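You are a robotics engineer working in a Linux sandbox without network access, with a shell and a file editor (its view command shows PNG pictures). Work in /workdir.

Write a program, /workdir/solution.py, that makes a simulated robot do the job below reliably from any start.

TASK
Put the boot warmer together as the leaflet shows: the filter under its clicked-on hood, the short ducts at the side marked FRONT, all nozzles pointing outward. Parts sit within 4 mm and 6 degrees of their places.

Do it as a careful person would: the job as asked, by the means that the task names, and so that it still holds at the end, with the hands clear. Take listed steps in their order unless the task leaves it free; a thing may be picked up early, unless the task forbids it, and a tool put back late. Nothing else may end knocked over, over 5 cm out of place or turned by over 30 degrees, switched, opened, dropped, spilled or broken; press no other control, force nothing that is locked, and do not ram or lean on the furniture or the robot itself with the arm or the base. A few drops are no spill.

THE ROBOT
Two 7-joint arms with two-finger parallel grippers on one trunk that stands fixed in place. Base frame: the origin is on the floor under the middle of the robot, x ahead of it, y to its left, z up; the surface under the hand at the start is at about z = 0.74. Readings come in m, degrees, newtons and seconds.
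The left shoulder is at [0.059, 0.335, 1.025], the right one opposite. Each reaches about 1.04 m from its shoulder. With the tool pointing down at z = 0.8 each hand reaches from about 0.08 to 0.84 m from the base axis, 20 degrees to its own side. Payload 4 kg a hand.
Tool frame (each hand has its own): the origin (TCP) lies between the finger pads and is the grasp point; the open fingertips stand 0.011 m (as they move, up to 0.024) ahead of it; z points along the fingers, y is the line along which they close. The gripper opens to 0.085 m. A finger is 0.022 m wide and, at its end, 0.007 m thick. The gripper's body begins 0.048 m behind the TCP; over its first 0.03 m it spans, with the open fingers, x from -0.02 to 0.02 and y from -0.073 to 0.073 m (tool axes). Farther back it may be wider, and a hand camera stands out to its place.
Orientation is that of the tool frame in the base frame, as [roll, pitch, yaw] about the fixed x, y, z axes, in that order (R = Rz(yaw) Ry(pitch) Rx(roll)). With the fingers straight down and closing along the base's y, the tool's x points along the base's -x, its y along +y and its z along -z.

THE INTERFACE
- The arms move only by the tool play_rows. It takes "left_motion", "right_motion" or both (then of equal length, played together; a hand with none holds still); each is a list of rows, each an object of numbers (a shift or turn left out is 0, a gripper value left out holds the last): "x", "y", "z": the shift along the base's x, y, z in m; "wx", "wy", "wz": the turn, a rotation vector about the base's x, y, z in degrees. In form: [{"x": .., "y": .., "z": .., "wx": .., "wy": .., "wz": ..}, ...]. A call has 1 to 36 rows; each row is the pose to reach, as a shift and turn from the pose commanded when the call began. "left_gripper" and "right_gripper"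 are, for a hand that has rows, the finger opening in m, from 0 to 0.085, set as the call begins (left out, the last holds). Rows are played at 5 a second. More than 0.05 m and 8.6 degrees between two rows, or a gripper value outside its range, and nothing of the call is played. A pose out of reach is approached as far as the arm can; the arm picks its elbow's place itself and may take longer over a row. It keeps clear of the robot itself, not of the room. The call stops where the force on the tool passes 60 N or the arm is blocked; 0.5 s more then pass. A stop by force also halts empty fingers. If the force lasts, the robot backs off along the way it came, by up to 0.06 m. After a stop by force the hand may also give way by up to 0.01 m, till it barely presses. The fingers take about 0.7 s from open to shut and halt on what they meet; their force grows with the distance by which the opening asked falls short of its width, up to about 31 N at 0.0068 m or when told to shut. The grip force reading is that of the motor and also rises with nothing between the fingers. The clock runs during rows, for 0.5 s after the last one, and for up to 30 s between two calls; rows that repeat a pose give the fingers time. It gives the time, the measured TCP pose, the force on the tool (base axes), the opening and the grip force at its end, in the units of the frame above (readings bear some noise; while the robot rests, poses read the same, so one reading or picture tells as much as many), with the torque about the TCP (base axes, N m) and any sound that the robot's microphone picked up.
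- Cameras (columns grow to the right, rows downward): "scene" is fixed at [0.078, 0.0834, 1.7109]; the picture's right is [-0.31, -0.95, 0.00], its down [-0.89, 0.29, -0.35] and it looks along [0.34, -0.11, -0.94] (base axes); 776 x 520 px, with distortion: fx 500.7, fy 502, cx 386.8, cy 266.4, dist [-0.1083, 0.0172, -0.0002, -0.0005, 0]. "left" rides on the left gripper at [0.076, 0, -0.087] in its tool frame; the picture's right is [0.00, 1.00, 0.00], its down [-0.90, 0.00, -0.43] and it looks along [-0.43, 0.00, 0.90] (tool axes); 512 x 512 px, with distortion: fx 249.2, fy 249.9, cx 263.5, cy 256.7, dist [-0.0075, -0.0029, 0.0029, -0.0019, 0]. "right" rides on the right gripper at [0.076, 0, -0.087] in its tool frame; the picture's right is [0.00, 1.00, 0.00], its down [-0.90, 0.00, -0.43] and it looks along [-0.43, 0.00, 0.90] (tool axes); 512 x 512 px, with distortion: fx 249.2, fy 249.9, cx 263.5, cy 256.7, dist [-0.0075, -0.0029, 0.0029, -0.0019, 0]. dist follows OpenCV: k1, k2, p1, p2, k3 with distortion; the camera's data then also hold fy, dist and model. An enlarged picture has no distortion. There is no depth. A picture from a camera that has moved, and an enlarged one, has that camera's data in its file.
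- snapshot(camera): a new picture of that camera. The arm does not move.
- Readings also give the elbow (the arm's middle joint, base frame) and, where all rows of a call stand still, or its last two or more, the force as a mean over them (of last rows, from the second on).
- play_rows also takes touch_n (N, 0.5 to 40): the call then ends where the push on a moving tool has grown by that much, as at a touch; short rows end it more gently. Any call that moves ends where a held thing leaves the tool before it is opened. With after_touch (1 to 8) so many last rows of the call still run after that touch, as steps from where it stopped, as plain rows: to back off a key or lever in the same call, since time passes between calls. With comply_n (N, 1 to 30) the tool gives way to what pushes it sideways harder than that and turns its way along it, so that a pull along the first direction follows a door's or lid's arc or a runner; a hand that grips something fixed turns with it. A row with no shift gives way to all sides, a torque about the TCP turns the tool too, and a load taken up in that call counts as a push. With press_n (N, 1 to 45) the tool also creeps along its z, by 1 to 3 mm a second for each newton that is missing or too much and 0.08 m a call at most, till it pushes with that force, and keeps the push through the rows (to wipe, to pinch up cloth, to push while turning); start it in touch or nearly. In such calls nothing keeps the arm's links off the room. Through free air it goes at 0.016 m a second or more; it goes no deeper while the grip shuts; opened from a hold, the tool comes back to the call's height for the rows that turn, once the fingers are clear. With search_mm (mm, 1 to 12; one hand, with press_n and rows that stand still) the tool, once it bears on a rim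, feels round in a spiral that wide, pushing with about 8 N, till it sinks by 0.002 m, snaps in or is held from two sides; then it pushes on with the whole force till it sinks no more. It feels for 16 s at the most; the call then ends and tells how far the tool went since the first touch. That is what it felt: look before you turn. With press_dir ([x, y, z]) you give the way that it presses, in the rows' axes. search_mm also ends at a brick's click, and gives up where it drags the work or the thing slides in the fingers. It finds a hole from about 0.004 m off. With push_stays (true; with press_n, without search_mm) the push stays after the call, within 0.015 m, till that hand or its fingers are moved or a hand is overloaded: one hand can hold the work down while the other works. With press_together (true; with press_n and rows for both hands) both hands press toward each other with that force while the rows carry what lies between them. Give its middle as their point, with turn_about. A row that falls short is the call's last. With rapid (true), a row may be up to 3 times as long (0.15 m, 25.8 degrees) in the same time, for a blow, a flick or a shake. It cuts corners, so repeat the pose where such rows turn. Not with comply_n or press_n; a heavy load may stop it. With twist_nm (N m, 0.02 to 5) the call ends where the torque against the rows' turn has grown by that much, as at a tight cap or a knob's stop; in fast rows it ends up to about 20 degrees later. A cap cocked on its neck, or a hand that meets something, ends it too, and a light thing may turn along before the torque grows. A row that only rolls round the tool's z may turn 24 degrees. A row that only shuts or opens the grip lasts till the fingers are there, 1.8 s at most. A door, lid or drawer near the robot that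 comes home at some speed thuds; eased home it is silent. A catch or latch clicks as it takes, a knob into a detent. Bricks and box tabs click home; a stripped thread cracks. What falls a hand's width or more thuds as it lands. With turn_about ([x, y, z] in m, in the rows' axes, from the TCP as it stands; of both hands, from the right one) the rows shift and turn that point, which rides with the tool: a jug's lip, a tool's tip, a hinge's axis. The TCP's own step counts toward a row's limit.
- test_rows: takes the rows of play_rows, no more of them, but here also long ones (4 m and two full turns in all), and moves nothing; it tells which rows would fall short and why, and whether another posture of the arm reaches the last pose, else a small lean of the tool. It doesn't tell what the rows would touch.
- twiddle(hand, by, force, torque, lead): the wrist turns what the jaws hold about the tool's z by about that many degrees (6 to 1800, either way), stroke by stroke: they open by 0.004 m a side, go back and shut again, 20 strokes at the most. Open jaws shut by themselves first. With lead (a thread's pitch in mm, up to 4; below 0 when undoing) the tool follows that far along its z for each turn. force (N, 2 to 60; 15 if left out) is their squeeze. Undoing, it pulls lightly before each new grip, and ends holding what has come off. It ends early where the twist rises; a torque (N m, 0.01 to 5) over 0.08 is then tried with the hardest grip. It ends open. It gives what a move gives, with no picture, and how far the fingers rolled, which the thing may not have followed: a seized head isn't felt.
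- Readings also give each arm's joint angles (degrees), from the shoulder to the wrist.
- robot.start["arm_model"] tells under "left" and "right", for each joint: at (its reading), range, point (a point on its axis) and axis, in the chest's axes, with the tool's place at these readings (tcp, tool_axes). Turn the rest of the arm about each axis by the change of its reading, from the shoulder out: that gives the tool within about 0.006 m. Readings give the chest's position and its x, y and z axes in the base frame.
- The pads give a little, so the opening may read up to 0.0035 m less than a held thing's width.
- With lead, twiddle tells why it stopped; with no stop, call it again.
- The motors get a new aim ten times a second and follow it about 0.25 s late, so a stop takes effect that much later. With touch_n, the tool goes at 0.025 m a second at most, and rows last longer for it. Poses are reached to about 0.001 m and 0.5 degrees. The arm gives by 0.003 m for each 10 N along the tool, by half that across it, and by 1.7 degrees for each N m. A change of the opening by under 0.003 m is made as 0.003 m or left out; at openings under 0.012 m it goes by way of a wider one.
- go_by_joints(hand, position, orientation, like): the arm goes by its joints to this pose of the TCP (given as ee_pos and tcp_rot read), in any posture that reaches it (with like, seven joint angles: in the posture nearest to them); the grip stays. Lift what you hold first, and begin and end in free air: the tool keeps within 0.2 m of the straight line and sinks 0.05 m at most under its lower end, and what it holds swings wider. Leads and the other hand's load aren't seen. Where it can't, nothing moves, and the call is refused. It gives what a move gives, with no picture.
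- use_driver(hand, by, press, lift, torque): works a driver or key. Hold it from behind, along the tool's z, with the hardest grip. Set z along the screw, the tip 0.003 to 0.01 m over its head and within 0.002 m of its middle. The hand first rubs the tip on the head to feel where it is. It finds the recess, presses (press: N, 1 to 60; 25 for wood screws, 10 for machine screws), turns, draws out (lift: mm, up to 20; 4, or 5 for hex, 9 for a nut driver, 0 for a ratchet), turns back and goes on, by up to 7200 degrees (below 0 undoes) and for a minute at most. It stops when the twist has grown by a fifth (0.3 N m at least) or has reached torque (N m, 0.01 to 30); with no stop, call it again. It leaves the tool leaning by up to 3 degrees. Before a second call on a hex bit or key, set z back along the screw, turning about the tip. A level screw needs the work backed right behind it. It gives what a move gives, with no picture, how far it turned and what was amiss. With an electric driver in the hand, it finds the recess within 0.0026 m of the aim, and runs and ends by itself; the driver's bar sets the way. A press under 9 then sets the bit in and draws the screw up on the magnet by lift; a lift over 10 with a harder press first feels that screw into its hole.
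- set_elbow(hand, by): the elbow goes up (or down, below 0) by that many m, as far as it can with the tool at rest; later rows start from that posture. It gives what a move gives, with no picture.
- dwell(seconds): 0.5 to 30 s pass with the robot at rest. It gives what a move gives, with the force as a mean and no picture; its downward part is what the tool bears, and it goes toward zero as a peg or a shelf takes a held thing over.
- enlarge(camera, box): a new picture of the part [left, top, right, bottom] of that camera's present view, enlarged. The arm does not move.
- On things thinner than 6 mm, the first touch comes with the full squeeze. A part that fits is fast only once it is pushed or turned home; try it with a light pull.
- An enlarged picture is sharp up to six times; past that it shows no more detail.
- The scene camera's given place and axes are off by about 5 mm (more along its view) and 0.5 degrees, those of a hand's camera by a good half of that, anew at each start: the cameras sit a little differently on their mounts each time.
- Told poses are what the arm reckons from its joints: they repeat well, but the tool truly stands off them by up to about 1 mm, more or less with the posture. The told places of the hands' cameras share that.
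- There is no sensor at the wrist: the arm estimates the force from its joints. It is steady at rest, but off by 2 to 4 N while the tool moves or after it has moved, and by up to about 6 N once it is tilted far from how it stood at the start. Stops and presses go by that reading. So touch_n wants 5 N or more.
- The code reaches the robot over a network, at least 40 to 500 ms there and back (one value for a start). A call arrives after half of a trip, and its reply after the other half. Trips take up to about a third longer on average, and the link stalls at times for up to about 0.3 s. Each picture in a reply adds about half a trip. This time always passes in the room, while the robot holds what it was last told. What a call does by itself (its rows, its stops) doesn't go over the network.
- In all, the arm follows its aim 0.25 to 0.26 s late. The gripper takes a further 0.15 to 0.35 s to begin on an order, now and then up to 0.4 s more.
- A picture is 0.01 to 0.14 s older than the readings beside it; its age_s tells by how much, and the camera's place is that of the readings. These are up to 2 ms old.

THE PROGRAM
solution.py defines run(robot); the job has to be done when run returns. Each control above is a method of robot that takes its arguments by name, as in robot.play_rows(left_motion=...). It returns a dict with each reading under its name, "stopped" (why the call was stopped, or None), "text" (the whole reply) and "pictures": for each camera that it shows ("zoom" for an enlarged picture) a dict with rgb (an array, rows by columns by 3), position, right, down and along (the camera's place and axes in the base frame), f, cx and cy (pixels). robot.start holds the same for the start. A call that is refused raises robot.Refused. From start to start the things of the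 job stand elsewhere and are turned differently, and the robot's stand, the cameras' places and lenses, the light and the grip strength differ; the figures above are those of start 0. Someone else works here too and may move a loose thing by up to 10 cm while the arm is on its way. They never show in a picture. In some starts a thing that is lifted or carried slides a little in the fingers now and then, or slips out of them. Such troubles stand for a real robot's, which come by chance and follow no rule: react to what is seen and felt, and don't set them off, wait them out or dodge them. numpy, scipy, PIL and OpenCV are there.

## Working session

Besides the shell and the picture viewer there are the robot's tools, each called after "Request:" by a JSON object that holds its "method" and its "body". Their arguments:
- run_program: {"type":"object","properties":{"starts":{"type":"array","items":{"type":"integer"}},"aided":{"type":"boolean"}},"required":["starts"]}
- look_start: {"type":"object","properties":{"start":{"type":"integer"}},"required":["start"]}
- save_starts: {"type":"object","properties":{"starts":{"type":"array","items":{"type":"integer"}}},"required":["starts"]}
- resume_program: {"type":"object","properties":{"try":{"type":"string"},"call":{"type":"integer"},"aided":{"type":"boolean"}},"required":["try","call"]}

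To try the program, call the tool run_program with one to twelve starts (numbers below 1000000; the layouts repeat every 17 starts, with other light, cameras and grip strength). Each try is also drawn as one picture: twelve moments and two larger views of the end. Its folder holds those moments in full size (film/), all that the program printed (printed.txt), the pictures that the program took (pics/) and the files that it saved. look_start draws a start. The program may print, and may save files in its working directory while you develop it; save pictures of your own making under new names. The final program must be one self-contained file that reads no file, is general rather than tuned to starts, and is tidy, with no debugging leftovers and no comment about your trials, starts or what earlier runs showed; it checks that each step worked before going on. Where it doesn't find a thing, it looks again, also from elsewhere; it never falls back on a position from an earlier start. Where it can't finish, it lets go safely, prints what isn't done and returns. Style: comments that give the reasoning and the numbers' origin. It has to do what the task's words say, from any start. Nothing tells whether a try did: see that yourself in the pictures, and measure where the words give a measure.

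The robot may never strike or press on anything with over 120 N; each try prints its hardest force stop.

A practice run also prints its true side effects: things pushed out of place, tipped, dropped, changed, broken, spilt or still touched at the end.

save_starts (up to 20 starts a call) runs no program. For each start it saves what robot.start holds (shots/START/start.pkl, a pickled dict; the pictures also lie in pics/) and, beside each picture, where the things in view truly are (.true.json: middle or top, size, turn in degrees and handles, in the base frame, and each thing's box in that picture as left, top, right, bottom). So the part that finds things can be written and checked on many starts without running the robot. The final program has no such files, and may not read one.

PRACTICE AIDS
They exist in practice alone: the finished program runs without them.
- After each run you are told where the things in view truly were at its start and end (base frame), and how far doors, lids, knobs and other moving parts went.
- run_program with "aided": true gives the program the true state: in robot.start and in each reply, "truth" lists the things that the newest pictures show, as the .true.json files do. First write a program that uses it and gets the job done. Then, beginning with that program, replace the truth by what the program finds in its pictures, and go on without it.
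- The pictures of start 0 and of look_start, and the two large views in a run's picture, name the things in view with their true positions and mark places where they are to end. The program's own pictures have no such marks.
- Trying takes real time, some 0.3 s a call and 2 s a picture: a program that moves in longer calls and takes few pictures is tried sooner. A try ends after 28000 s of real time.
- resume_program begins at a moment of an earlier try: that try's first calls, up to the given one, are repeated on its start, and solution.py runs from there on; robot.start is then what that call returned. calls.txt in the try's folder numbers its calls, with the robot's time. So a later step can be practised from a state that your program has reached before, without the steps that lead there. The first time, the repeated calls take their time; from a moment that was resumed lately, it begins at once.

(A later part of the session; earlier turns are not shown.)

```bash
cd /workdir/dev && cat src/b_vision.py
```

```text
# ---------------------------------------------------------------- pictures

OTHER, TABLE, WHITE, GREY, TEAL, ORANGE, UNSEEN = range(7)
COLOUR = {"base": WHITE, "filter": TEAL, "nozzle": ORANGE, "long duct": GREY, "short duct": GREY, "hood": GREY}
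# How much the things' edges are rounded, as seen in close pictures.
EDGE_RADIUS = 1.2 * MM


def hue_and_light(rgb):
    """log(red / green), log(blue / green) and the log of the brightness."""
    log = np.log(cv2.GaussianBlur(rgb.astype(np.float32), (0, 0), 1.0) + 4)
    return np.dstack([log[..., 0] - log[..., 1], log[..., 2] - log[..., 1], log.mean(2)])


def told_pose(picture):
    left, _, right = np.linalg.svd(np.column_stack([picture[axis] for axis in ("right", "down", "along")]))
    return pose_of(picture["position"], left @ right)


class Camera:
    """What is learnt about one hand camera: the table's colour in it and the error of its mount."""

    def __init__(self, picture):
        # The green table is the least red large area in the half that the fingers leave free.
        pixels = hue_and_light(picture["rgb"][:256]).reshape(-1, 3)
        pixels = pixels[pixels[:, 2] > np.percentile(pixels[:, 2], 90) - 1.2]
        self.table = np.median(pixels[pixels[:, 0] < np.percentile(pixels[:, 0], 8) + 0.03], axis=0)
        self.error = np.zeros(6)

    @property
    def correction(self):
        return pose_of(self.error[:3], Rotation.from_rotvec(self.error[3:]).as_matrix())


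class View:
    """An undistorted picture with a colour class for each pixel; the robot's hands are UNSEEN."""

    def __init__(self, picture, camera, hands):
        self.camera, self.told = camera, told_pose(picture)
        self.focal, self.middle = picture["f"], np.array([picture["cx"], picture["cy"]])
        self.rgb = picture["rgb"].astype(np.float32)
        red, blue, light = (hue_and_light(self.rgb) - camera.table).transpose(2, 0, 1)
        # Taken relative to the table's, these don't depend on the light or the colour cast. The limits lie
        # midway between the materials' measured values; shade makes the table less blue, and glare more.
        self.labels = np.select([red > 0.4, (red < -0.11) & (light > -1.8),
                                 (blue > 0.16 + 0.15 * light) & ((red < 0.075) | (light < -0.9)),
                                 red < 0.062, blue > red - 0.09],
                                [ORANGE, TEAL, GREY, TABLE, WHITE], OTHER).astype(np.uint8)
        for hand in hands:
            self.labels[self.silhouette(hand, 1.5 * MM)] = UNSEEN

    @property
    def pose(self):
        return self.told @ self.camera.correction

    def project(self, points):
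        local = carry(inverse(self.pose), points)
        depth = local[..., 2:]
        return self.middle + self.focal * local[..., :2] / np.maximum(depth, MM), depth[..., 0]

    def silhouette(self, body, margin):
        """The pixels that the body covers when grown by margin."""
        mask, nearest = np.zeros(self.rgb.shape[:2], np.uint8), 20 * MM
        for solid in body.shape.solids:
            points = carry(body.pose, solid + margin * np.sign(solid - solid.mean(0)))
            depth = self.project(points)[1] - nearest
            if depth.max() > 0:
                # What reaches behind the camera is cut off just beyond its housing.
                front, back = np.nonzero((depth[:, None] > 0) & (depth <= 0))
                share = (depth[front] / (depth[front] - depth[back]))[:, None]
                points = np.vstack([points[depth > 0], points[front] + share * (points[back] - points[front])])
                cv2.fillConvexPoly(mask, cv2.convexHull(self.project(points)[0].round().astype(np.int32)), 1)
        return mask > 0

    def onto_plane(self, image, grid, height, outside=0):
        """An image of this view as it falls on the grid's cells at that height."""
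        lens = np.array([[self.focal, 0, self.middle[0]], [0, self.focal, self.middle[1]], [0, 0, 1]])
        cells = np.array([[0, grid.step, grid.origin[0]], [grid.step, 0, grid.origin[1]], [0, 0, height], [0, 0, 1]])
        return cv2.warpPerspective(image, lens @ inverse(self.pose)[:3] @ cells, grid.size[::-1],
                                   flags=cv2.WARP_INVERSE_MAP | cv2.INTER_NEAREST, borderValue=outside)

    def first_entry(self, bodies, points, grow):
        """Where the rays to the points first enter any of the bodies (1 at the points)."""
        origin, first = self.pose[:3, 3], np.full(len(points), np.inf)
        rays = unit(points - origin)
        for body in bodies:
            near = np.linalg.norm(np.cross(rays, body.centre - origin), axis=1) < body.shape.radius + 2 * grow
            if near.any():
                first[near] = np.minimum(first[near], body.entry(origin, points[near], grow))
        return first

    def tally(self, body, others):
        """Labels seen on the body and just around it, where no other body is in the way."""
        pixels, depth = self.project(body.corners)
        size = np.array(self.labels.shape[::-1])
        margin = 6 * MM * self.focal / max(depth.min(), MM)
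        low, high = np.maximum(pixels.min(0) - margin, 0), np.minimum(pixels.max(0) + margin, size - 1)
        if depth.min() < 20 * MM or (high <= low).any():
            return np.zeros((2, UNSEEN))
        stride = np.sqrt(np.prod(high - low) / 1200)
        pixels = np.stack(np.meshgrid(*(np.arange(a, b, stride) for a, b in zip(low, high))), -1).reshape(-1, 2)
        labels = self.labels[tuple(pixels.round().astype(int).T[::-1])]
        points = carry(self.pose, np.c_[(pixels - self.middle) / self.focal, np.ones(len(pixels))])
        core, skin, halo = (body.entry(self.pose[:3, 3], points, grow * MM) for grow in (-1, 1.5, 5))
        blocked = self.first_entry(others, points, MM)
        on, around = core < blocked, np.isinf(skin) & np.isfinite(halo) & np.isinf(blocked)
        area = (stride * depth.mean() / self.focal / MM) ** 2
        return np.array([np.bincount(labels[where], minlength=UNSEEN + 1)[:UNSEEN] * area for where in (on, around)])

    def match(self, body, others, span, by_colour):
        """Find the body's edges within span of where they should be.

        By colour, only the outline is sought, as the end of the body's colour class: rough,
        but hard to mislead. Else all edges are, as the steepest change in the picture.
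        Returns the edge points, how their pixels answer to a shift (px/m), the misses (px, else nan) and weights.
        """
        shape, axes, origin = body.shape, body.pose[:3, :3], self.pose[:3, 3]
        points, dark = carry(body.pose, shape.points), shape.dark_side @ axes.T
        first, second = (normals @ axes.T for normals in shape.normals)
        sight = unit(origin - points)
        facing = np.array([(sight * first).sum(1), (sight * second).sum(1)])
        outline = facing.prod(0) < 0
        crease = (facing.min(0) > 0.15) & (((first * second).sum(1) < 0.5) | dark.any(1))
        across = unit(np.cross(shape.tangents @ axes.T, sight))
        across *= np.where((across * np.where(dark.any(1)[:, None], dark, first + second)).sum(1) < 0, -1, 1)[:, None]
        # The real edges are rounded, so an outline lies a little inside the model's sharp corner.
        inset = EDGE_RADIUS * outline * ((across * (first + second)).sum(1) / (1 + (first * second).sum(1)) - 1)
        pixels, depth = self.project(points - inset[:, None] * across)
        framed = (depth > 20 * MM) & ((pixels > 3) & (pixels < np.array(self.labels.shape[::-1]) - 4)).all(1)
        keep = np.flatnonzero(framed & (outline if by_colour else outline | crease))
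        if by_colour:
            keep = keep[np.isinf(body.entry(origin, points[keep] + 0.6 * MM * across[keep]))]
        else:
            keep = keep[body.entry(origin, points[keep], -0.2 * MM) > 1]
        keep = keep[self.first_entry(others, points[keep], 0.5 * MM) > 1 - MM / depth[keep]]
        if not len(keep):
            return np.zeros((0, 3)), np.zeros((0, 3)), np.zeros(0), np.zeros(0)
        points, pixels, depth, across = points[keep], pixels[keep], depth[keep], across[keep]
        # "across" is normal to the plane through the camera and the edge, so also to the edge's image.
        planar = across @ self.pose[:3, :2]
        normals = unit(planar)
        response = across * (self.focal / depth / np.linalg.norm(planar, axis=1))[:, None]
        reach = max(span * self.focal / np.median(depth), 2)
        step = max(reach / 12, 0.5)
        offsets = np.arange(-np.ceil(reach / step) - 4, np.ceil(reach / step) + 5) * step
        line = (pixels[:, None] + offsets[:, None] * normals[:, None]).astype(np.float32)
        labels = cv2.remap(self.labels, line, None, cv2.INTER_NEAREST, borderValue=UNSEEN)
        if by_colour:
            evidence = (labels == COLOUR[body.kind]).astype(float)
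            strength = -ndimage.gaussian_filter1d(evidence, 2, axis=1, order=1) / 0.15
        else:
            sideways = (1.5 * normals[:, None, ::-1] * [1, -1]).astype(np.float32)
            rgb = sum(cv2.remap(self.rgb, line + k * sideways, None, cv2.INTER_LINEAR) for k in (-1, 0, 1)) / 3
            slope = ndimage.gaussian_filter1d(rgb, 1.5, axis=1, order=1)
            strength = np.where(dark[keep].any(1)[:, None], -slope.sum(2) / 1.7, np.linalg.norm(slope, axis=2))
            # An edge counts from a slope of 1 % of the brightness a sample; grain gives less.
            strength /= 0.01 * (rgb.mean((1, 2))[:, None] + 30)
        strength[ndimage.maximum_filter1d(labels == UNSEEN, 7, axis=1)] = np.nan
        best = 4 + np.argmax(np.nan_to_num(strength * np.exp(-0.5 * (offsets / reach) ** 2))[:, 4:-4], axis=1)
        before, peak, after = (strength[np.arange(len(best)), best + k] for k in (-1, 0, 1))
        found = (peak > 1) & (peak >= before) & (peak > after)
        misses = offsets[best] + 0.5 * step * (before - after) / np.where(found, before - 2 * peak + after, 1)
        judged = ~np.isnan(strength[:, len(offsets) // 2])
        # A rounded edge between two faces of one colour shows only as a band of shading or a highlight.
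        trust = np.where(outline | dark.any(1), 1, 0.2)[keep]
        return points[judged], response[judged], np.where(found, misses, np.nan)[judged], trust[judged]


def edges_in_place(body, views, others):
    """The share of the body's edges that the pictures show within 0.6 mm, or most of a pixel, of their places."""
    _, response, misses, trust = map(np.concatenate, zip(*(view.match(body, others, MM, False) for view in views)))
    return (abs(misses) < np.maximum(0.8, 0.6 * MM * np.linalg.norm(response, axis=1))) @ trust / (trust.sum() + 5)


def agreement(body, views, others):
    """How well the pictures bear a body out (up to 1), and the area of it that they show (mm2).

    Half is for its colour filling the outline and ending there, half for its edges being in place.
    """
    on, around = sum(view.tally(body, others) for view in views)
    colour = COLOUR[body.kind]
    # Dark panels, slits and holes belong to any part, as long as its own colour shows too.
    own = on[colour] + (min(on[GREY], 2 * on[colour]) if colour != GREY else 0)
    # A narrow strip of surroundings says little, so 500 mm2 of neutral ground are counted in.
    filling = own / (on.sum() + 1) - around[colour] / (around.sum() + 500)
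    return (filling + edges_in_place(body, views, others)) / 2, on.sum()


# Search spans in mm: first for the outline by colour, then for all edges.
ROUGH = [(9, True), (6, True), (3, True), (2, True)]
FINE = [(1.8, False), (1.2, False), (0.8, False), (0.8, False)]
# How far a fit may go from its first guess: x, y, z (mm) and turns about them (degrees).
STANDING = (20, 20, 0.05, 0.05, 0.05, 20)
FREE = (20, 20, 20, 20, 20, 20)
# The data sheet gives the hand cameras' places as off by about 3 mm (more along the view) and 0.3 degrees.
MOUNT_SLACK = (2.5, 2.5, 5, 0.3, 0.3, 0.3)
IN_SI = np.repeat([MM, np.pi / 180], 3)


def fit(body, views, others, slack, rounds=ROUGH + FINE, axes=np.eye(3), cameras=(), fixed=()):
    """Move the body till its edges lie on those in the views; the cameras given are corrected with it.

    fixed are pairs of a view and a body of known pose, already lined up with it, that bear on the cameras alone.
    Returns the moved body and the median distance (mm) from its edges to those found.
    """
    spread = np.concatenate([slack * IN_SI] + [MOUNT_SLACK * IN_SI] * len(cameras))
    state = np.concatenate([np.zeros(6)] + [camera.error for camera in cameras])
    start, centre, residue = body.pose, body.centre, np.inf
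    for span, by_colour in rounds:
        matches = []
        for view, target in [(view, body) for view in views] + list(fixed):
            reach = span if target is body else min(span, 1.5)
            points, response, miss, trust = view.match(target, others, reach * MM, by_colour)
            row = np.zeros((len(miss), len(state)))
            row[:, :6] = np.c_[response @ axes, np.cross(points - body.centre, response) @ axes] * (target is body)
            if view.camera in cameras:
                first, eye = 6 + 6 * cameras.index(view.camera), view.pose
                row[:, first:first + 6] = -np.c_[response @ eye[:3, :3],
                                                 np.cross(points - eye[:3, 3], response) @ eye[:3, :3]]
            scale = np.linalg.norm(response, axis=1) * MM
            matches.append([column[~np.isnan(miss)] for column in (row, miss, scale, trust)])
        rows, misses, scales, trust = map(np.concatenate, zip(*matches))
        if len(misses) < 12:
            return body, np.inf
        # Neighbouring samples share their errors, so each counts as good to 1.5 px only.
        change, weights = np.zeros(len(state)), trust / 1.5 ** 2
        for _ in range(5):
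            change = np.linalg.solve(rows.T * weights @ rows + np.diag(spread ** -2),
                                     rows.T * weights @ misses - state / spread ** 2)
            left = misses - rows @ change
            weights = trust / 1.5 ** 2 / (1 + (left / np.maximum(0.4 * span * scales, 4 if by_colour else 1)) ** 2) ** 2
        state, residue = state + change, np.median(abs(left) / scales)
        spin = Rotation.from_rotvec(axes @ state[3:6]).as_matrix()
        body = body.at(pose_of(centre + axes @ state[:3] - spin @ centre, spin) @ start)
        for camera, error in zip(cameras, state[6:].reshape(-1, 6)):
            camera.error = error
    return body, residue


def line_up_camera(view, pads):
    """Correct a camera until its own finger pads are where they must be.

    The pads have many parallel edges a few millimetres apart, so the fit is begun from many places.
    """
    camera, first, results = view.camera, view.camera.error, []
    for x, y in itertools.product(np.arange(-6, 7, 2) * MM, repeat=2):
        camera.error = first + [x, y, 0, 0, 0, 0]
        fit(pads.at(pads.pose), [], [], STANDING, FINE, cameras=[camera], fixed=[(view, pads)])
        results.append((edges_in_place(pads, [view], []), camera.error))
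    camera.error = max(results, key=lambda result: result[0])[1]
```

```bash
cd /workdir/dev && cat src/c_scene.py
```

```text
# ---------------------------------------------------------------- finding the things

# The leaflet's order: (kind, place on the base in mm, turn). The filter's slot is 34 mm deep,
# a spigot sinks by its length, and a nozzle at the back is turned round to point outward.
PLACES = ([("filter", (0, 0, BASE_TOP - 34), 0), ("hood", (0, 0, BASE_TOP), 0)]
          + [("long duct" if y > 0 else "short duct", (x, y, BASE_TOP - SPIGOT), 0) for x, y in SOCKETS]
          + [("nozzle", (x, y, BASE_TOP - 2 * SPIGOT + (121 if y > 0 else 66)), 180 if y > 0 else 0)
             for x, y in SOCKETS])
# For each place, the earlier one that it goes onto.
GOES_ON = {1: 0, 6: 2, 7: 3, 8: 4, 9: 5}
# Turns that leave a part looking and working the same.
HALF_TURN = pose_of(rotation=turn(Z, 180))
FILTER_OVER = pose_of(50 * MM * Z, turn(X, 180))
ALIKE = {kind: [np.eye(4), HALF_TURN] for kind in SHAPES}
ALIKE.update(nozzle=[np.eye(4)], filter=[np.eye(4), HALF_TURN, FILTER_OVER, HALF_TURN @ FILTER_OVER])
# The faces that a part can rest on, as the direction in its frame that then points down.
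RESTS = {kind: [-Z, X, Y, Z] for kind in SHAPES}
RESTS.update(filter=[-Z, X, Y], nozzle=[-Z, X, -X, Y, (0, -0.93, -0.36), (0, 0.83, 0.55), (0, 0.31, 0.95)])


def seat(base, place):
    kind, position, yaw = PLACES[place]
    return Body(kind, base.pose @ pose_of(np.array(position) * MM, turn(Z, yaw)))


def resting(kind, down, yaw, middle, level):
    """The part lying with that direction down on a level, its middle over (x, y)."""
    axes = turn(Z, yaw) @ Rotation.align_vectors([-Z], [unit(np.array(down, float))])[0].as_matrix()
    body = Body(kind, pose_of(rotation=axes))
    return body.at(pose_of([*(middle - body.centre[:2]), level - body.corners[:, 2].min()], axes))


def lean_of(body):
    """Degrees by which a part is off upright."""
    return min(np.degrees(np.arccos(np.clip((body.pose @ same)[2, 2], -1, 1))) for same in ALIKE[body.kind])


def offset(body, goal):
    """Distance of the middles and angle between a part and its goal, whichever way round it is."""
    angle = min(apart(body.pose @ same, goal.pose)[1] for same in ALIKE[body.kind])
    return np.linalg.norm(body.centre - goal.centre), angle


class Grid:
    """Square cells over all of the table that the arms can reach; rows run along x."""

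    def __init__(self, step):
        self.step, self.origin = step, np.array([0.12, -0.66])
        self.size = (int(0.92 / step), int(1.32 / step))

    def cell(self, points):
        cells = np.rint((points[..., :2] - self.origin) / self.step).astype(int)
        return tuple(np.moveaxis(np.clip(cells, 0, np.array(self.size) - 1), -1, 0))

    def point(self, cell):
        return self.origin + self.step * np.array(cell)


GRID = Grid(4 * MM)
LAYER, LAYERS = 6 * MM, 40


def find_base(views):
    """The base, or None: a white plate 56 mm up with dark holes at the right places."""
    level, shape = TABLE_Z + BASE_TOP * MM, SHAPES["base"]
    labels = np.array([view.onto_plane(view.labels, GRID, level, UNSEEN) for view in views])
    seen = np.maximum((labels != UNSEEN).sum(0), 1)
    white, table, dark = ((np.isin(labels, which).sum(0) / seen).astype(np.float32)
                          for which in (WHITE, TABLE, (GREY, ORANGE, TEAL)))
    cells = np.stack(np.mgrid[-36:37, -36:37, :1], -1)[:, :, 0] * GRID.step
    guesses = []
    for yaw in range(0, 180, 4):
        x, y = abs(cells @ turn(Z, yaw) / MM)[..., :2].transpose(2, 0, 1)
        holes = (abs(x - SOCKET_X) < 11) & (abs(y - SOCKET_Y) < 17) | (x < 6) & (y < 28)
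        top, rim = (x < 98) & (y < 76) & ~holes, (x < 116) & (y < 94) & ((x > 102) | (y > 80))
        holes, top, rim = (mask / mask.sum() for mask in (holes, top, rim))
        score = (cv2.filter2D(white, -1, top - holes / 2 - rim / 2) + cv2.filter2D(dark, -1, holes / 2)
                 - cv2.filter2D(table, -1, top + holes))
        cell = np.unravel_index(score.argmax(), score.shape)
        guesses.append((score[cell], yaw, GRID.point(cell)))
    score, yaw, middle = max(guesses, key=lambda guess: guess[0])
    # A blank sheet such as the leaflet scores under 0.4, the base with every part on it over 0.5.
    if score < 0.45:
        return None
    return fit(Body("base", pose_of([*middle, TABLE_Z], turn(Z, yaw)), shape), views, [], STANDING,
               [(8, False), (5, False), (3, False), (2, False)])[0]


def face_front(base, views):
    """The base with its -y toward the dark FRONT label, or None if the label doesn't show."""
    strip = np.array(box(np.linspace(-20, 20, 15), (-3, 0, 3), (0,)))
    contrasts = []
    for way in ALIKE["base"]:
        ratios = []
        for view in views:
            # The label's place is compared with the white beside it, which shares its light and shade.
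            spots = [view.project(carry(base.pose @ way, (LABEL + shift * Y + strip) * MM))[0] for shift in (0, 13)]
            pixels = np.array(spots, np.float32)
            labels = cv2.remap(view.labels, pixels, None, cv2.INTER_NEAREST, borderValue=UNSEEN)
            light = np.median(cv2.remap(view.rgb[..., 1], pixels, None, cv2.INTER_LINEAR), axis=1)
            if (labels != UNSEEN).all() and (labels[1] == WHITE).mean() > 0.8:
                ratios.append(light[0] / light[1])
        contrasts.append(np.median(ratios) if ratios else np.nan)
    front = np.argmin(contrasts)
    return base.at(base.pose @ ALIKE["base"][front]) if contrasts[1 - front] - contrasts[front] > 0.15 else None


def turned_like(body, like):
    """Of the body's poses that look the same, the one nearest to like's."""
    return min((body.at(body.pose @ same) for same in ALIKE[body.kind]), key=lambda way: apart(way.pose, like.pose)[1])


def colour_volume(views, colour, known):
    """For cells stacked over the table: 1 where all views show that colour, down to -1 where they show the table."""
    votes = np.zeros((LAYERS, *GRID.size), np.float32)
    seen = np.zeros_like(votes)
    for view in views:
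        evidence = np.select([view.labels == colour, view.labels == TABLE, view.labels == WHITE,
                              view.labels == OTHER, view.labels == UNSEEN], [1, -2, -0.5, -0.5, np.nan], 0)
        for body in known[1:]:
            evidence[view.silhouette(body, 3 * MM) & (view.labels != UNSEEN)] = 0
        evidence = evidence.astype(np.float32)
        for layer in range(len(votes)):
            plane = view.onto_plane(evidence, GRID, TABLE_Z + (layer + 0.5) * LAYER, np.nan)
            votes[layer] += np.nan_to_num(plane)
            seen[layer] += ~np.isnan(plane)
    return np.clip(votes / np.maximum(seen, 2), -1, 1)


@functools.cache
def probes(kind):
    """Points just inside a part's skin and just outside it."""
    shape = SHAPES[kind]
    points = shape.centre + np.random.default_rng(0).uniform(-1, 1, (40000, 3)) * (shape.radius + 10 * MM)
    depth = shape.distance(points) / MM
    return points[(depth > -6) & (depth < -2)][:70], points[(depth > 4) & (depth < 10)][:70]


def guesses_at(volume, cell, kinds, level):
    """The few resting poses near that cell that suit the volume best and differ clearly."""
    shifts = np.mgrid[-10:11, -10:11].reshape(2, -1, 1)
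    ranked = []
    for kind in kinds:
        for down, yaw in itertools.product(RESTS[kind], range(0, 360, 15)):
            body = resting(kind, down, yaw, GRID.point(cell), level)
            means = []
            for points in probes(kind):
                points = carry(body.pose, points)
                points = points[points[:, 2] > level]
                layers = np.minimum((points[:, 2] - TABLE_Z) // LAYER, len(volume) - 1).astype(int)
                rows, columns = (np.clip(c + s, 0, n - 1) for c, s, n in zip(GRID.cell(points), shifts, GRID.size))
                means.append(volume[layers, rows, columns].mean(1))
            # Inside counts for more: seen from above, the volume trails off over and under a part.
            score = means[0] - 0.5 * means[1] + 0.1 * (lean_of(body) < 1)
            ranked.append((score.max(), body.at(shifted(body.pose, [*shifts[:, score.argmax(), 0] * GRID.step, 0]))))
    ranked.sort(key=lambda entry: -entry[0])
    guesses = []
    for score, body in ranked:
        if len(guesses) == 12 or score < max(0.3, ranked[0][0] - 0.35):
            break
        if all(guess.kind != body.kind or offset(guess, body)[1] > 35 for guess in guesses):
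            guesses.append(body)
    return guesses


def slack_of(body):
    """A standing part has only x, y and its turn free; a fallen one may also lie aslant."""
    return STANDING if lean_of(body) < 1 else (20, 20, 3, 5, 5, 20)


def identify(guesses, views, known):
    """The fitted guess that the views bear out best, or None."""
    fitted = []
    for loosened in (False, True):
        for guess in guesses:
            body = fit(guess, views, known, FREE if loosened else slack_of(guess), ROUGH * (1 + loosened) + FINE[:2])[0]
            score, area = agreement(body, views, known)
            # 1500 mm2 is about one whole view of the smallest part; nothing lies inside another thing.
            if area > 1500 and body.clearance(known) > -3 * MM and body.corners[:, 2].min() > TABLE_Z - 5 * MM:
                fitted.append((score + 0.02 * (lean_of(body) < 1), body))
        score, body = max(fitted, key=lambda entry: entry[0], default=(0, None))
        if score > 0.7:
            break
    return body if score > 0.6 else None


def find_parts(views, known):
    """The loose parts, given the base (first) and the parts that sit on it."""
    known, first_loose = list(known), len(known)
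    to_base = inverse(known[0].pose)
    cells = np.stack(np.indices(GRID.size), -1) * GRID.step + GRID.origin
    on_base = (abs(cells @ to_base[:2, :2].T + to_base[:2, 3]) < SHAPES["base"].corners[:, :2].max(0)).all(-1)
    # Parts stand on the table; dark things on the floor or drawn on the leaflet have none around them.
    table = np.any([view.onto_plane(view.labels, GRID, TABLE_Z) == TABLE for view in views], axis=0) | on_base
    likely = np.clip(4 * ndimage.uniform_filter(table.astype(float), 27) - 0.8, 0, 1)
    # Grey comes last: by then the dark slits and panels of the others are accounted for.
    for colour in (ORANGE, TEAL, GREY):
        tried, volume = np.zeros(GRID.size, bool), None
        for _ in range(24):
            kinds = [kind for kind in COLOUR if COLOUR[kind] == colour
                     and sum(place[0] == kind for place in PLACES) > sum(body.kind == kind for body in known)]
            if not kinds:
                break
            if volume is None:
                volume = colour_volume(views, colour, known)
                volume[:int(BASE_TOP * MM / LAYER), on_base] = -1
                # Against its surroundings, so that wide areas of one colour (the floor) don't stand out.
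                peaks = ndimage.gaussian_filter(np.maximum(volume, 0), 1.5).max(0)
                peaks = (peaks - 0.5 * ndimage.uniform_filter(peaks, 35)) * likely
            cell = np.unravel_index(np.where(tried, 0, peaks).argmax(), GRID.size)
            if peaks[cell] < 0.12:
                break
            level = TABLE_Z + on_base[cell] * BASE_TOP * MM
            body = identify(guesses_at(volume, cell, kinds, level), views, known)
            if body:
                known.append(body)
                volume = None
            else:
                tried |= np.linalg.norm(cells - cells[cell], axis=-1) < 35 * MM
    return known[first_loose:]


def find_seated(views, base, expected):
    """The parts that sit in their places, by place; those expected count as hiding others at first."""
    seated = {place: seat(base, place) for place in expected}
    for _ in range(2):
        found = {}
        for place in range(len(PLACES)):
            others = [base] + [body for other, body in seated.items() if other != place and (place, other) != (1, 0)]
            body = seated_fit(seat(base, place), views, others)
            if body:
                found[place] = body
        # What a part sits on may be hidden under it.
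        seated = {GOES_ON[place]: seat(base, GOES_ON[place]) for place in found if place in GOES_ON} | found
    return seated


def seated_fit(goal, views, others):
    """The part as it sits at its goal, or None if the views don't show it within 3 mm and 4 degrees."""
    body = fit(goal, views, others, (2, 2, 2, 2, 2, 3), [(3, False)] + FINE)[0]
    score, area = agreement(body, views, others)
    distance, angle = offset(body, goal)
    if score > 0.55 and area > 400 and distance < 3 * MM and angle < 4:
        return fit(goal, views, others, (1, 1, 0.05, 0.05, 0.05, 1.5), FINE)[0]
    return None


def refit(body, views, others):
    """The body as these close views show it, which has to be about where it was thought to be.

    Edges alone are the surer guide from nearby; colour reaches farther, but a glossy side can mirror the table.
    """
    fits = [fit(body, views, others, slack_of(body), rounds + FINE)[0]
            for rounds in ([(3, False), (2.5, False)], [(6, False), (3, False)], [(6, True), (3, True), (2.5, False)])]
    score, fitted = max(((agreement(fitted, views, others)[0], fitted) for fitted in fits), key=lambda entry: entry[0])
    distance, angle = offset(fitted, body)
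    if score < 0.55 or distance > 12 * MM or angle > 20:
        raise Trouble(f"the {body.kind} is not as it was thought to be")
    return fitted


def held_fit(known, tool, own, side, others):
    """A held part as it now sits, given where it sat; None if the two views don't show it.

    Between the pads it can slide down and tip. The hand's own view says little about the first,
    and the other hand's view is off by a millimetre or two, so the height alone is taken from that.
    """
    axes, best = upright(tool)[:3, :3], (0.55, None)
    for tips in ([0], [8, -8], [16, -16, 26, -26]):
        for tip, slide in itertools.product(tips, (0, 6, 12, 18, -6)):
            tipped = tool @ pose_of(rotation=turn(Y, tip)) @ inverse(tool) @ known.pose
            seen = fit(known.at(shifted(tipped, -slide * MM * Z)), [side], others, (1.5, 1.5, 3, 1, 1 + abs(tip) / 4, 1),
                       [(3, False)] + FINE, axes)[0]
            rise = (seen.centre - known.at(tipped).centre)[2]
            if tip or abs(rise) > 3 * MM:
                guess, slack = known.at(shifted(tipped, rise * Z)), (2.5, 1.5, 0.5, 0.7, 4, 0.7)
            else:
                guess, slack = known, (1.5, 1.5, 0.05, 0.5, 0.5, 0.5)
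            body = fit(guess, [own], others, slack, [(2.5, False)] + FINE, axes)[0]
            # The scores waver by some 0.05, and a change has to show more clearly than that.
            score = (edges_in_place(body, [own], others) + agreement(seen, [side], others)[0]) / 2
            score -= 0.04 * (guess is not known) + 0.06 * bool(tip)
            best = max(best, (score, body), key=lambda entry: entry[0])
        if best[0] > 0.72:
            break
    return best[1]


def aligned(view, base, others):
    """A view from afar, moved so that the base is where it is known to be. Its arm's error comes to 6 mm there."""
    starts = [shifted(base.pose, view.pose[:3, :2] @ shift) for shift in itertools.product((0, 4 * MM, -4 * MM), repeat=2)]
    fits = [fit(base.at(start), [view], others, (3, 3, 3, 0.3, 0.3, 0.5), [(3, False)] + FINE)[0] for start in starts]
    seen = max(fits, key=lambda fitted: agreement(fitted, [view], others)[0])
    view.told = base.pose @ inverse(seen.pose) @ view.told
    return view


def right_way_up(part, view, others):
    """From afar a duct or the hood looks much the same turned over; a close view tells which it is."""
    if COLOUR[part.kind] != GREY:
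        return part
    middle = pose_of(part.shape.centre)
    over = part.at(part.pose @ middle @ pose_of(rotation=turn(X, 180)) @ inverse(middle))
    over = fit(over, [view], others, slack_of(part), [(3, True), (2.5, False)] + FINE)[0]
    return max((part, over), key=lambda body: agreement(body, [view], others)[0])


class Scene:
    """What stands where: the base, the seated parts by place, the loose ones, and room that is not known to be free."""

    def __init__(self, views, base, expected):
        self.base = base
        self.seated = find_seated(views, base, expected)
        self.loose = find_parts(views, [base, *self.seated.values()])
        # A cell is free if any view sees the table or a known thing through it.
        self.unknown = np.ones((LAYERS, *GRID.size), bool)
        for view in views:
            clear = view.labels == TABLE
            for body in self.bodies():
                clear |= view.silhouette(body, 3 * MM) & (view.labels != UNSEEN)
            clear = cv2.morphologyEx(clear.astype(np.uint8), cv2.MORPH_OPEN, np.ones((3, 3)))
            for layer in range(LAYERS):
                self.unknown[layer] &= view.onto_plane(clear, GRID, TABLE_Z + (layer + 0.5) * LAYER) == 0
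        # The border stands for all that lies beyond it, such as the robot's trunk.
        self.unknown[:, [0, -1]] = self.unknown[:, :, [0, -1]] = True

    def bodies(self, but=None):
        return [body for body in (self.base, *self.seated.values(), *self.loose) if body is not but]

    def in_unknown(self, points):
        layers = np.maximum((points[..., 2] - TABLE_Z) // LAYER, 0).astype(int)
        return self.unknown[(np.minimum(layers, LAYERS - 1), *GRID.cell(points))] & (layers < LAYERS)

    def move_base(self, base):
        shift = base.pose @ inverse(self.base.pose)
        self.base = base
        self.seated = {place: body.at(shift @ body.pose) for place, body in self.seated.items()}

    def free_spots(self):
        """Up to six middles of bare table, well within reach and as far as may be from everything."""
        cells = np.stack(np.indices(GRID.size), -1) * GRID.step + GRID.origin
        bare = ndimage.binary_closing(~self.unknown[0], iterations=2)
        for body in self.bodies():
            outline = cv2.convexHull(np.column_stack(GRID.cell(body.corners)[::-1]).astype(np.int32))
            bare &= cv2.fillConvexPoly(np.zeros(GRID.size, np.uint8), outline, 1) == 0
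        room = ndimage.distance_transform_edt(bare) * GRID.step
        merit = np.minimum(room, 0.09) - 0.15 * np.linalg.norm(cells - [0.42, self.base.centre[1]], axis=-1)
        merit[room < 0.04] = -np.inf
        spots = []
        while len(spots) < 6 and np.isfinite(merit.max()):
            spots.append(cells[np.unravel_index(merit.argmax(), GRID.size)])
            merit[np.linalg.norm(cells - spots[-1], axis=-1) < 0.06] = -np.inf
        return spots

    def misses_a_part(self, view, held):
        """Whether the view shows mostly table where it should show a loose part."""
        tallies = [view.tally(part, self.bodies(but=part) + held)[0] for part in self.loose]
        return any(on.sum() > 800 and on[TABLE] > 0.6 * on.sum() for on in tallies)

    def stray_area(self, view, held):
        """Area (mm2) of the largest patch of a part's colour where the view should show bare table."""
        stray = np.isin(view.labels, (GREY, TEAL, ORANGE))
        for body in self.bodies() + held:
            stray &= ~view.silhouette(body, 5 * MM)
        stray = cv2.morphologyEx(stray.astype(np.uint8), cv2.MORPH_OPEN, np.ones((7, 7)))
        rows, columns = np.nonzero(stray)
        rays = np.c_[(np.c_[columns, rows] - view.middle) / view.focal, np.ones(len(rows))] @ view.pose[:3, :3].T
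        eye, fall = view.pose[:3, 3], np.minimum(rays[:, 2], -0.01)
        for height in TABLE_Z + LAYER * np.arange(0.5, LAYERS, 2):
            if height < eye[2]:
                hidden = self.in_unknown(eye + rays * ((height - eye[2]) / fall)[:, None])
                stray[rows[hidden], columns[hidden]] = 0
        areas = cv2.connectedComponentsWithStats(stray)[2][1:, cv2.CC_STAT_AREA]
        return areas.max(initial=0) * ((eye[2] - TABLE_Z) / view.focal / MM) ** 2
```

```bash
cd /workdir/dev && cat src/d_arm.py src/e_plan.py
```

```text
# ---------------------------------------------------------------- the arms

# From the arm model: shoulder to elbow, elbow to wrist, and wrist to TCP.
UPPER_ARM, FOREARM, HAND_LENGTH = 0.4208, 0.3143, 0.3095
# Shoulder-to-wrist distances that the arm follows; stretched straight it would be 0.735.
NEAREST, FARTHEST = 0.28, 0.722
# With the elbow right over the shoulder the first joint has no defined angle and wanders off to its stop.
ELBOW_OUT = 15
# A move by the joints may sink 50 mm; from this height the fingertips then still clear the leaflet (1.005).
HIGH = 1.11


def shoulder(side):
    return np.array([0.059, 0.335 * SIDE[side], 1.025])


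def hand_down(position, heading, tilt=0):
    """Fingers down, with the camera on the heading's side and the hand leaning that way by tilt."""
    return pose_of(position, turn(Z, heading) @ turn(Y, tilt) @ turn(X, 180))


def upright(tool):
    return hand_down(tool[:3, 3], bearing(tool[:3, 1]) + 90)


def at_height(tool, height):
    return shifted(tool, (height - tool[2, 3]) * Z)


def drawn_back(tool, distance):
    return shifted(tool, -distance * tool[:3, 2])


def posture(side, tools):
    """With the elbow up and a little out: the wrists, their distances from the shoulder, and the joint angles."""
    wrists = tools[..., :3, 3] - HAND_LENGTH * tools[..., :3, 2]
    length = np.linalg.norm(wrists - shoulder(side), axis=-1, keepdims=True)
    outward = unit(wrists - shoulder(side))
    along = (UPPER_ARM ** 2 - FOREARM ** 2 + length ** 2) / (2 * length)
    up = unit(Z - outward * outward[..., 2:])
    up = unit(up + np.tan(np.radians(ELBOW_OUT)) * SIDE[side] * np.cross(up, outward))
    elbow = outward * along + up * np.sqrt(np.maximum(UPPER_ARM ** 2 - along ** 2, MM ** 2))
    links = [Z, unit(elbow), unit(outward * length - elbow), tools[..., :3, 2]]
    hinges = [Y, *(unit(np.cross(a, b)) for a, b in itertools.pairwise(links)), -tools[..., :3, 1]]
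    # The chain rolls about each link and bends about each hinge; the right arm's readings are mirrored.
    chain = [vector for pair in zip(hinges, links) for vector in pair] + hinges[-1:]
    joints = np.stack([np.arctan2((np.cross(a, b) * axis).sum(-1), (a * b).sum(-1))
                       for a, axis, b in zip(chain, chain[1:], chain[2:])], -1)
    return wrists, length[..., 0], np.degrees(joints) * [-SIDE[side], 1, SIDE[side], 1, SIDE[side], 1, SIDE[side]]


def within_reach(side, tool):
    """The pose, shifted level toward or away from the shoulder if the arm could not follow it."""
    line = tool[:3, 3] - HAND_LENGTH * tool[:3, 2] - shoulder(side)
    least, most = np.sqrt(np.maximum(np.square([NEAREST, FARTHEST]) - line[2] ** 2, 0.01))
    radius = np.linalg.norm(line[:2])
    return shifted(tool, [*(line[:2] * (np.clip(radius, least, most) / radius - 1)), 0])


def line_between(start, goal, swing=0.0, step=35 * MM):
    """Poses from start to goal, no more than a row apart, that swing by so many degrees about the vertical."""
    rest = turn_between(start, pose_of(rotation=turn(Z, -swing)) @ goal)
    shift = goal[:3, 3] - start[:3, 3]
    count = int(np.ceil(max(np.linalg.norm(shift) / step, np.hypot(swing, np.linalg.norm(rest)) / 7.5, 1) - 1e-6))
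    return [pose_of(start[:3, 3] + shift * s, turn(Z, swing * s) @ turn(rest, s) @ start[:3, :3])
            for s in np.arange(1, count + 1) / count]


class Link:
    """Passes calls on to the robot, and keeps the latest readings and whether a click has been heard."""

    def __init__(self, robot):
        self.robot, self.readings, self.clicked = robot, dict(robot.start), False

    def call(self, control, **arguments):
        try:
            reply = getattr(self.robot, control)(**arguments)
        except self.robot.Refused as refusal:
            raise Trouble(f"a call was refused ({refusal})") from refusal
        self.readings.update(reply)
        self.clicked |= any(sound in str(reply.get("heard")) for sound in ("snap", "click"))
        return reply


class Arm:
    """One arm with its gripper and camera."""

    def __init__(self, link, side):
        self.link, self.side = link, side
        self.held = None  # the part in the fingers, posed in the tool frame
        picture = self.picture([0, 0, 512, 512])
        self.camera = Camera(picture)
        self.mount = inverse(self.tool) @ told_pose(picture)
        self.focal, self.middle = picture["f"], np.array([picture["cx"], picture["cy"]])

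    def reading(self, name):
        return self.link.readings[f"{self.side}_{name}"]

    @property
    def tool(self):
        axes = Rotation.from_euler("xyz", self.reading("tcp_rot"), degrees=True)
        return pose_of(self.reading("ee_pos"), axes.as_matrix())

    @property
    def gap(self):
        return self.reading("finger_gap")

    def load(self, tool=None):
        """The held part, if any, in a list, as it stands with the tool at that pose."""
        return [self.held.at((self.tool if tool is None else tool) @ self.held.pose)] if self.held else []

    def picture(self, frame):
        return self.link.call("enlarge", camera=self.side, box=frame)["pictures"]["zoom"]

    def picture_of(self, *bodies):
        """A picture of these bodies, enlarged up to five times; without any, the whole picture."""
        if not bodies:
            return self.picture([0, 0, 512, 512])
        local = carry(inverse(self.tool @ self.mount), np.vstack([body.corners for body in bodies]))
        pixels = np.clip(self.middle + self.focal * local[:, :2] / np.maximum(local[:, 2:], MM), 0, 512)
        size = int(np.clip(1.15 * np.ptp(pixels, axis=0).max() + 24, 104, 512))
        corner = np.clip((pixels.min(0) + pixels.max(0) - size) / 2, 0, 512 - size).astype(int)
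        return self.picture([*corner.tolist(), *(corner + size).tolist()])

    def play(self, poses, gap=None, **options):
        """Run through the poses; returns why the arm stopped early, or None."""
        if gap is not None:
            options[self.side + "_gripper"] = float(gap)
        # 20 rows turn by 150 degrees at most, so their rotation vectors are unambiguous.
        for first in range(0, len(poses), 20):
            now = self.tool
            if first and apart(now, poses[first - 1])[0] > 20 * MM:
                return "out of reach"
            batch = line_between(now, poses[first]) + poses[first + 1:first + 20]
            rows = [dict(zip(("x", "y", "z", "wx", "wy", "wz"),
                             map(float, [*(pose[:3, 3] - now[:3, 3]), *turn_between(now, pose)]))) for pose in batch]
            stop = self.link.call("play_rows", **{self.side + "_motion": rows}, **options)["stopped"]
            # The thinnest part is 14 mm thick.
            if self.held and (self.gap < 6 * MM or "left the tool" in str(stop)):
                kind, self.held = self.held.kind, None
                raise Trouble(f"the {kind} slipped out of the fingers")
            if stop:
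                return stop
        return None

    def follow(self, poses, gap=None):
        """Move through free air; any stop or falling short is trouble."""
        poses = [self.tool] + [within_reach(self.side, pose) for pose in poses]
        poses = [pose for pair in itertools.pairwise(poses) for pose in line_between(*pair, step=45 * MM)]
        stop = self.play(poses, gap)
        distance, angle = apart(self.tool, poses[-1])
        if stop or distance > 20 * MM or angle > 6:
            raise Trouble(f"the {self.side} hand did not get through: {stop or 'out of reach'}")

    def move(self, goal, gap=None, step=35 * MM):
        """Go straight to a pose and come to rest; the two extra rows let the arm's lag run out."""
        self.follow(line_between(self.tool, goal, step=step) + [goal] * 2, gap)

    def settle(self, goal):
        """Go to a pose as exactly as the arm can, correcting by the pose that it reports."""
        for _ in range(3):
            distance, angle = apart(self.tool, goal)
            if distance < 0.4 * MM and angle < 0.3:
                return
            self.move(goal)
        distance, angle = apart(self.tool, goal)
        if distance > 2 * MM or angle > 1.5:
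            raise Trouble(f"the {self.side} hand cannot take up its pose")

    def feel_to(self, goal):
        """Go slowly to a pose until something is touched; returns how much of the way is then left."""
        way = unit(goal[:3, 3] - self.tool[:3, 3])
        # 8 N is well over the force reading's error, and in rows of 3 mm the arm's lag adds little to it.
        self.play(line_between(self.tool, goal, step=3 * MM), touch_n=8)
        return (goal[:3, 3] - self.tool[:3, 3]) @ way

    def press(self, force, **options):
        self.play([self.tool] * 4, press_n=force, press_dir=[0, 0, -1], **options)

    def press_till_click(self, forces):
        for force in forces:
            self.press(force)
            if self.link.clicked:
                break
        # A push leaves the arm's aim well under its pose; this takes most of that back.
        self.press(6)

    def set_gap(self, gap):
        self.play([self.tool], gap)

    def is_clear(self, tool, obstacles, floor):
        moving = [hand_body(tool, self.gap)] + self.load(tool)
        return all(body.corners[:, 2].min() > floor and body.clearance(obstacles) > 14 * MM for body in moving)

    def way_across(self, start, goal):
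        """The shortest way between two poses that keeps the wrist's joints off their stops (117 and 175 degrees)."""
        swing = wrap(bearing(goal[:3, 1]) - bearing(start[:3, 1]))
        a, b, ways = upright(start), upright(goal), []
        for turned in swing + np.array([0, -360, 360]):
            ways += [line_between(start, goal, turned),
                     line_between(start, a) + line_between(a, b, turned) + line_between(b, goal)]

        def excess(way):
            joints = posture(self.side, np.array(way))[2]
            rolls = np.unwrap([self.reading("joint angles")[6], *joints[:, 6]], period=360)[1:]
            return max(abs(rolls).max() - 168, joints[:, 5].max() - 113, 15 - joints[:, 5].min(), 0) + len(way) / 20

        return min(([within_reach(self.side, pose) for pose in way] for way in ways), key=excess)

    def travel(self, goal, obstacles, floor):
        """Go up or down, across above floor and the obstacles, and down to the lowest clear pose over goal."""
        start = self.tool
        while goal[2, 3] < 1.2 and not self.is_clear(within_reach(self.side, goal), obstacles, floor):
            goal = shifted(goal, 10 * MM * Z)
        for level in goal[2, 3] + np.arange(0, 0.35, 15 * MM):
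            first = within_reach(self.side, at_height(start, level))
            across = self.way_across(first, at_height(goal, level))
            if all(self.is_clear(pose, obstacles, floor) for pose in [first] + across):
                break
        self.follow(line_between(start, at_height(start, level)) + across + line_between(across[-1], goal) + [goal] * 2)

    def swing_over(self, goal):
        """Take the empty hand high over a pose by its joints, which also sets the elbow where posture() has it."""
        if self.tool[2, 3] < HIGH - 30 * MM:
            clear = at_height(self.tool, max(self.tool[2, 3], 1.02))
            self.follow(line_between(self.tool, clear) + line_between(clear, at_height(upright(clear), HIGH)))
        goal = within_reach(self.side, goal if goal[2, 3] > HIGH - 30 * MM else at_height(upright(goal), HIGH))
        try:
            self.link.call("go_by_joints", hand=self.side, position=goal[:3, 3].tolist(),
                           orientation=Rotation.from_matrix(goal[:3, :3]).as_euler("xyz", degrees=True).tolist(),
                           like=posture(self.side, goal)[2].tolist())
        except Trouble:
            self.travel(goal, [], 0)
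        self.move(goal)
# ---------------------------------------------------------------- choosing a grip

# Where the pads may go: (closing axis, width across it, heights along the part's z), in mm.
# The filter's and the hood's first heights keep the fingertips 3 mm and more off the base.
GRIP_SPOTS = {"filter": [(X, 14, (47, 25, 3)), (Y, 60, (40, 25, 10))],
              "hood": [(X, 25, (15, 6)), (Y, 71, (15, 10, 6))],
              "long duct": [(X, 32.6, (107, 68, 30)), (Y, 44.6, (107, 68, 30))],
              "short duct": [(X, 32.6, (52, 41, 30)), (Y, 44.6, (52, 41, 30))],
              "nozzle": [(X, 32.6, (58, 40)), (Y, 45, (24, 19, 14))]}
# What the open fingers leave to spare in all, going onto a part and coming off it.
SPARE_ON, SPARE_OFF = 18 * MM, 12 * MM
# A part is seated with the hand leaning by this much at most; steeper, the camera sees too little of the base.
SEATING_LEAN = 42
Grip = collections.namedtuple("Grip", "pose width cost")
Plan = collections.namedtuple("Plan", "side grip part goal")


def opened(grip, spare):
    return min(grip.width + spare, 0.085)


@functools.cache
def grips_on(kind):
    """Tool poses in the part's frame, from all round each closing axis, that give the pads a fair hold."""
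    shape, grips = SHAPES[kind], []
    for axis, width, heights in GRIP_SPOTS[kind]:
        tip = finger_reach(width * MM)
        pads = np.array(box(np.linspace(-10, 10, 6), (0.5 - width / 2, width / 2 - 0.5), np.linspace(-36, -1, 12)))
        for height, angle, depth, flip in itertools.product(heights, range(0, 360, 10), range(0, 21, 5), (0, 180)):
            axes = turn(axis, angle) @ np.column_stack([np.cross(axis, -Z), axis, -Z]) @ turn(Z, flip)
            pose = pose_of(height * MM * Z + axes[:, 2] * (depth * MM - tip), axes)
            touching = (shape.distance(carry(pose, pads * MM + tip * Z)) < 0).reshape(6, 2, 12).mean((0, 2)).min()
            if touching > 0.16:
                # A nozzle's head hides its spigot from a camera on the mouth's side.
                blind = kind == "nozzle" and axes[1, 0] < 0
                grips.append(Grip(pose, width * MM, 1.5 * (1 - touching) + width / 50 + 0.5 * blind))
    return grips


def strain(side, tools, most_lean):
    """Cost of holding the tool at these poses and 50 mm above them; inf where the arm can't."""
    lean = np.degrees(np.arccos(np.clip(-tools[..., 2, 2], -1, 1)))
    cost = np.where(lean < most_lean, lean / 20, np.inf)
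    for rise in (0, 50 * MM):
        wrists, length, joints = posture(side, shifted(tools, rise * Z))
        bend, roll, crossing = joints[..., 5], joints[..., 6], -SIDE[side] * wrists[..., 1]
        # Each starts to cost at its first limit and is ruled out at the second, just short of the arm's own.
        for value, easy, limit in ((length, 0.66, FARTHEST - 0.006), (-length, -0.34, -NEAREST - 0.01),
                                   (bend, 100, 113), (-bend, -35, -20), (abs(roll), 120, 160), (crossing, 0, 0.22)):
            cost = cost + np.where(value < limit, 0.5 * np.maximum(value - easy, 0) / (limit - easy), np.inf)
    return cost


def crowding(scene, part, grip, spare, others):
    """Cost of how near the hand comes to things on its way to the part; inf if it would touch."""
    tool = part.pose @ grip.pose
    shut = hand_body(tool, grip.width + 2 * MM)
    if shut.corners[:, 2].min() < TABLE_Z + 2.5 * MM or shut.clearance(others) < 2.5 * MM or shut.clearance([part]) < 0:
        return np.inf
    least = 20 * MM
    for back in (70 * MM, 40 * MM, 20 * MM, 0):
        hand = hand_body(drawn_back(tool, back), opened(grip, spare))
        # The base's top is level and exactly known, so the fingers may come nearer to it.
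        least = min(least, hand.clearance(others[1:]), hand.clearance(others[:1]) + 2 * MM)
        if least < 4 * MM or hand.clearance([part]) < 2 * MM:
            return np.inf
    unknown = scene.in_unknown(carry(tool, hand.shape.points)).mean()
    return 2 * max(1 - least / (14 * MM), 0) + 15 * unknown


def plans(scene, parts, goals, moving, most_lean=57, grips=None, sides=SIDE):
    """Yield the ways to carry one of the parts to one of the goals with one grip, easiest first.

    moving is the scene's entry for the part, if the parts given are only imagined or already in the hand.
    """
    queue, count = [], itertools.count()
    goals = [goal.at(goal.pose @ same) for goal in goals for same in ALIKE[goal.kind]]
    goal_poses = np.array([goal.pose for goal in goals]).reshape(-1, 1, 4, 4)
    for number, part in enumerate(parts):
        choices = grips or grips_on(part.kind)
        poses = np.array([grip.pose for grip in choices])
        for side in sides:
            taking = np.array([grip.cost for grip in choices]) + (0 if grips else strain(side, part.pose @ poses, 57))
            usable = np.flatnonzero(np.isfinite(taking))
            tools = goal_poses @ poses[usable]
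            # Leaning away from the camera puts it right over the part, where it can't see the underside.
            costs = taking[usable] + strain(side, tools, most_lean) + 3 * np.maximum(tools[..., 2, 0], 0)
            queue += [(costs[g, u], next(count), False, number, usable[u], g, side)
                      for g, u in zip(*np.nonzero(np.isfinite(costs)))]
    heapq.heapify(queue)

    @functools.cache
    def crowd(number, choice, goal):
        part = parts[number]
        grip, others = (grips or grips_on(part.kind))[choice], scene.bodies(but=moving or part)
        if goal is not None:
            return crowding(scene, goals[goal], grip, SPARE_OFF, others)
        # A part that lies under another one can't be lifted.
        if grips or all(part.at(shifted(part.pose, rise * MM * Z)).clearance(others) > -MM for rise in (20, 40, 70)):
            return 0 if grips else crowding(scene, part, grip, SPARE_ON, others)
        return np.inf

    # The collision tests are slow, so they are made only for what has come to the head of the queue.
    while queue:
        cost, _, tested, number, choice, goal, side = heapq.heappop(queue)
        if tested:
            yield Plan(side, (grips or grips_on(parts[number].kind))[choice], parts[number], goals[goal])
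        elif np.isfinite(crowd(number, choice, None)) and np.isfinite(crowd(number, choice, goal)):
            cost += crowd(number, choice, None) + crowd(number, choice, goal)
            heapq.heappush(queue, (cost, next(count), True, number, choice, goal, side))


def table_goals(scene, part, downs):
    """Poses on bare table, resting with one of these directions down."""
    goals = [resting(part.kind, down, yaw, spot, TABLE_Z)
             for spot in scene.free_spots() for down in downs for yaw in range(0, 360, 30)]
    return [goal for goal in goals if goal.clearance(scene.bodies(but=part)) > 15 * MM
            and not scene.in_unknown(carry(goal.pose, goal.shape.points)).any()]


def detour(scene, part, goal):
    """A plan that sets a part down on the table better placed for its goal, or None."""
    for plan in itertools.islice(plans(scene, [part], table_goals(scene, part, [-Z]), None), 40):
        if goal is None or any(plans(scene, [plan.goal], [goal], part, SEATING_LEAN)):
            return plan
    # What can't be stood up in one go is first turned onto another side, or laid where there is more room.
    if lean_of(part) > 30:
        sides = [down for down in RESTS[part.kind][1:4] if down[2] == 0]
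        for plan in itertools.islice(plans(scene, [part], table_goals(scene, part, sides), None), 40):
            if any(plans(scene, [plan.goal], table_goals(scene, part, [-Z]), part)):
                return plan
    return None


def watching_pose(arm, scene, plan):
    """Where the idle hand's camera best sees the plan's part come down, well away from the working hand."""
    part = plan.goal.at(shifted(plan.goal.pose, 40 * MM * Z))
    tools = np.array([plan.part.pose, part.pose]) @ plan.grip.pose
    busy = np.vstack([tools[:, :2, 3], posture(plan.side, tools)[0][:, :2]])
    in_the_way = scene.bodies(but=plan.part) + [hand_body(tools[1], plan.grip.width)]
    points = carry(part.pose, part.shape.points[::3])
    own_sight = unit((tools[1] @ arm.mount)[:3, 3] - part.centre)

    def cost(tool):
        eye = (tool @ arm.mount)[:3, 3]
        hidden = np.any([body.entry(eye, points) < 1 for body in in_the_way], axis=0).mean()
        nearness = max(0.3 - np.linalg.norm(busy - tool[:2, 3], axis=1).min(), 0)
        # Two lines of sight fix a depth best where they cross squarely.
        return strain(arm.side, tool, 60) + 6 * hidden + 30 * nearness + 3 * (unit(eye - part.centre) @ own_sight) ** 2

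    # The hand points at the part, with its camera under or over it; the part is in view either way.
    return min((hand_down([*(part.centre + radius * turn(Z, SIDE[arm.side] * around) @ X)[:2], HIGH - 20 * MM],
                          SIDE[arm.side] * around + flip, tilt)
                for around in range(60, 136, 15) for radius in (0.36, 0.44, 0.52) for flip, tilt in ((0, 55), (180, -50))),
               key=cost)
```

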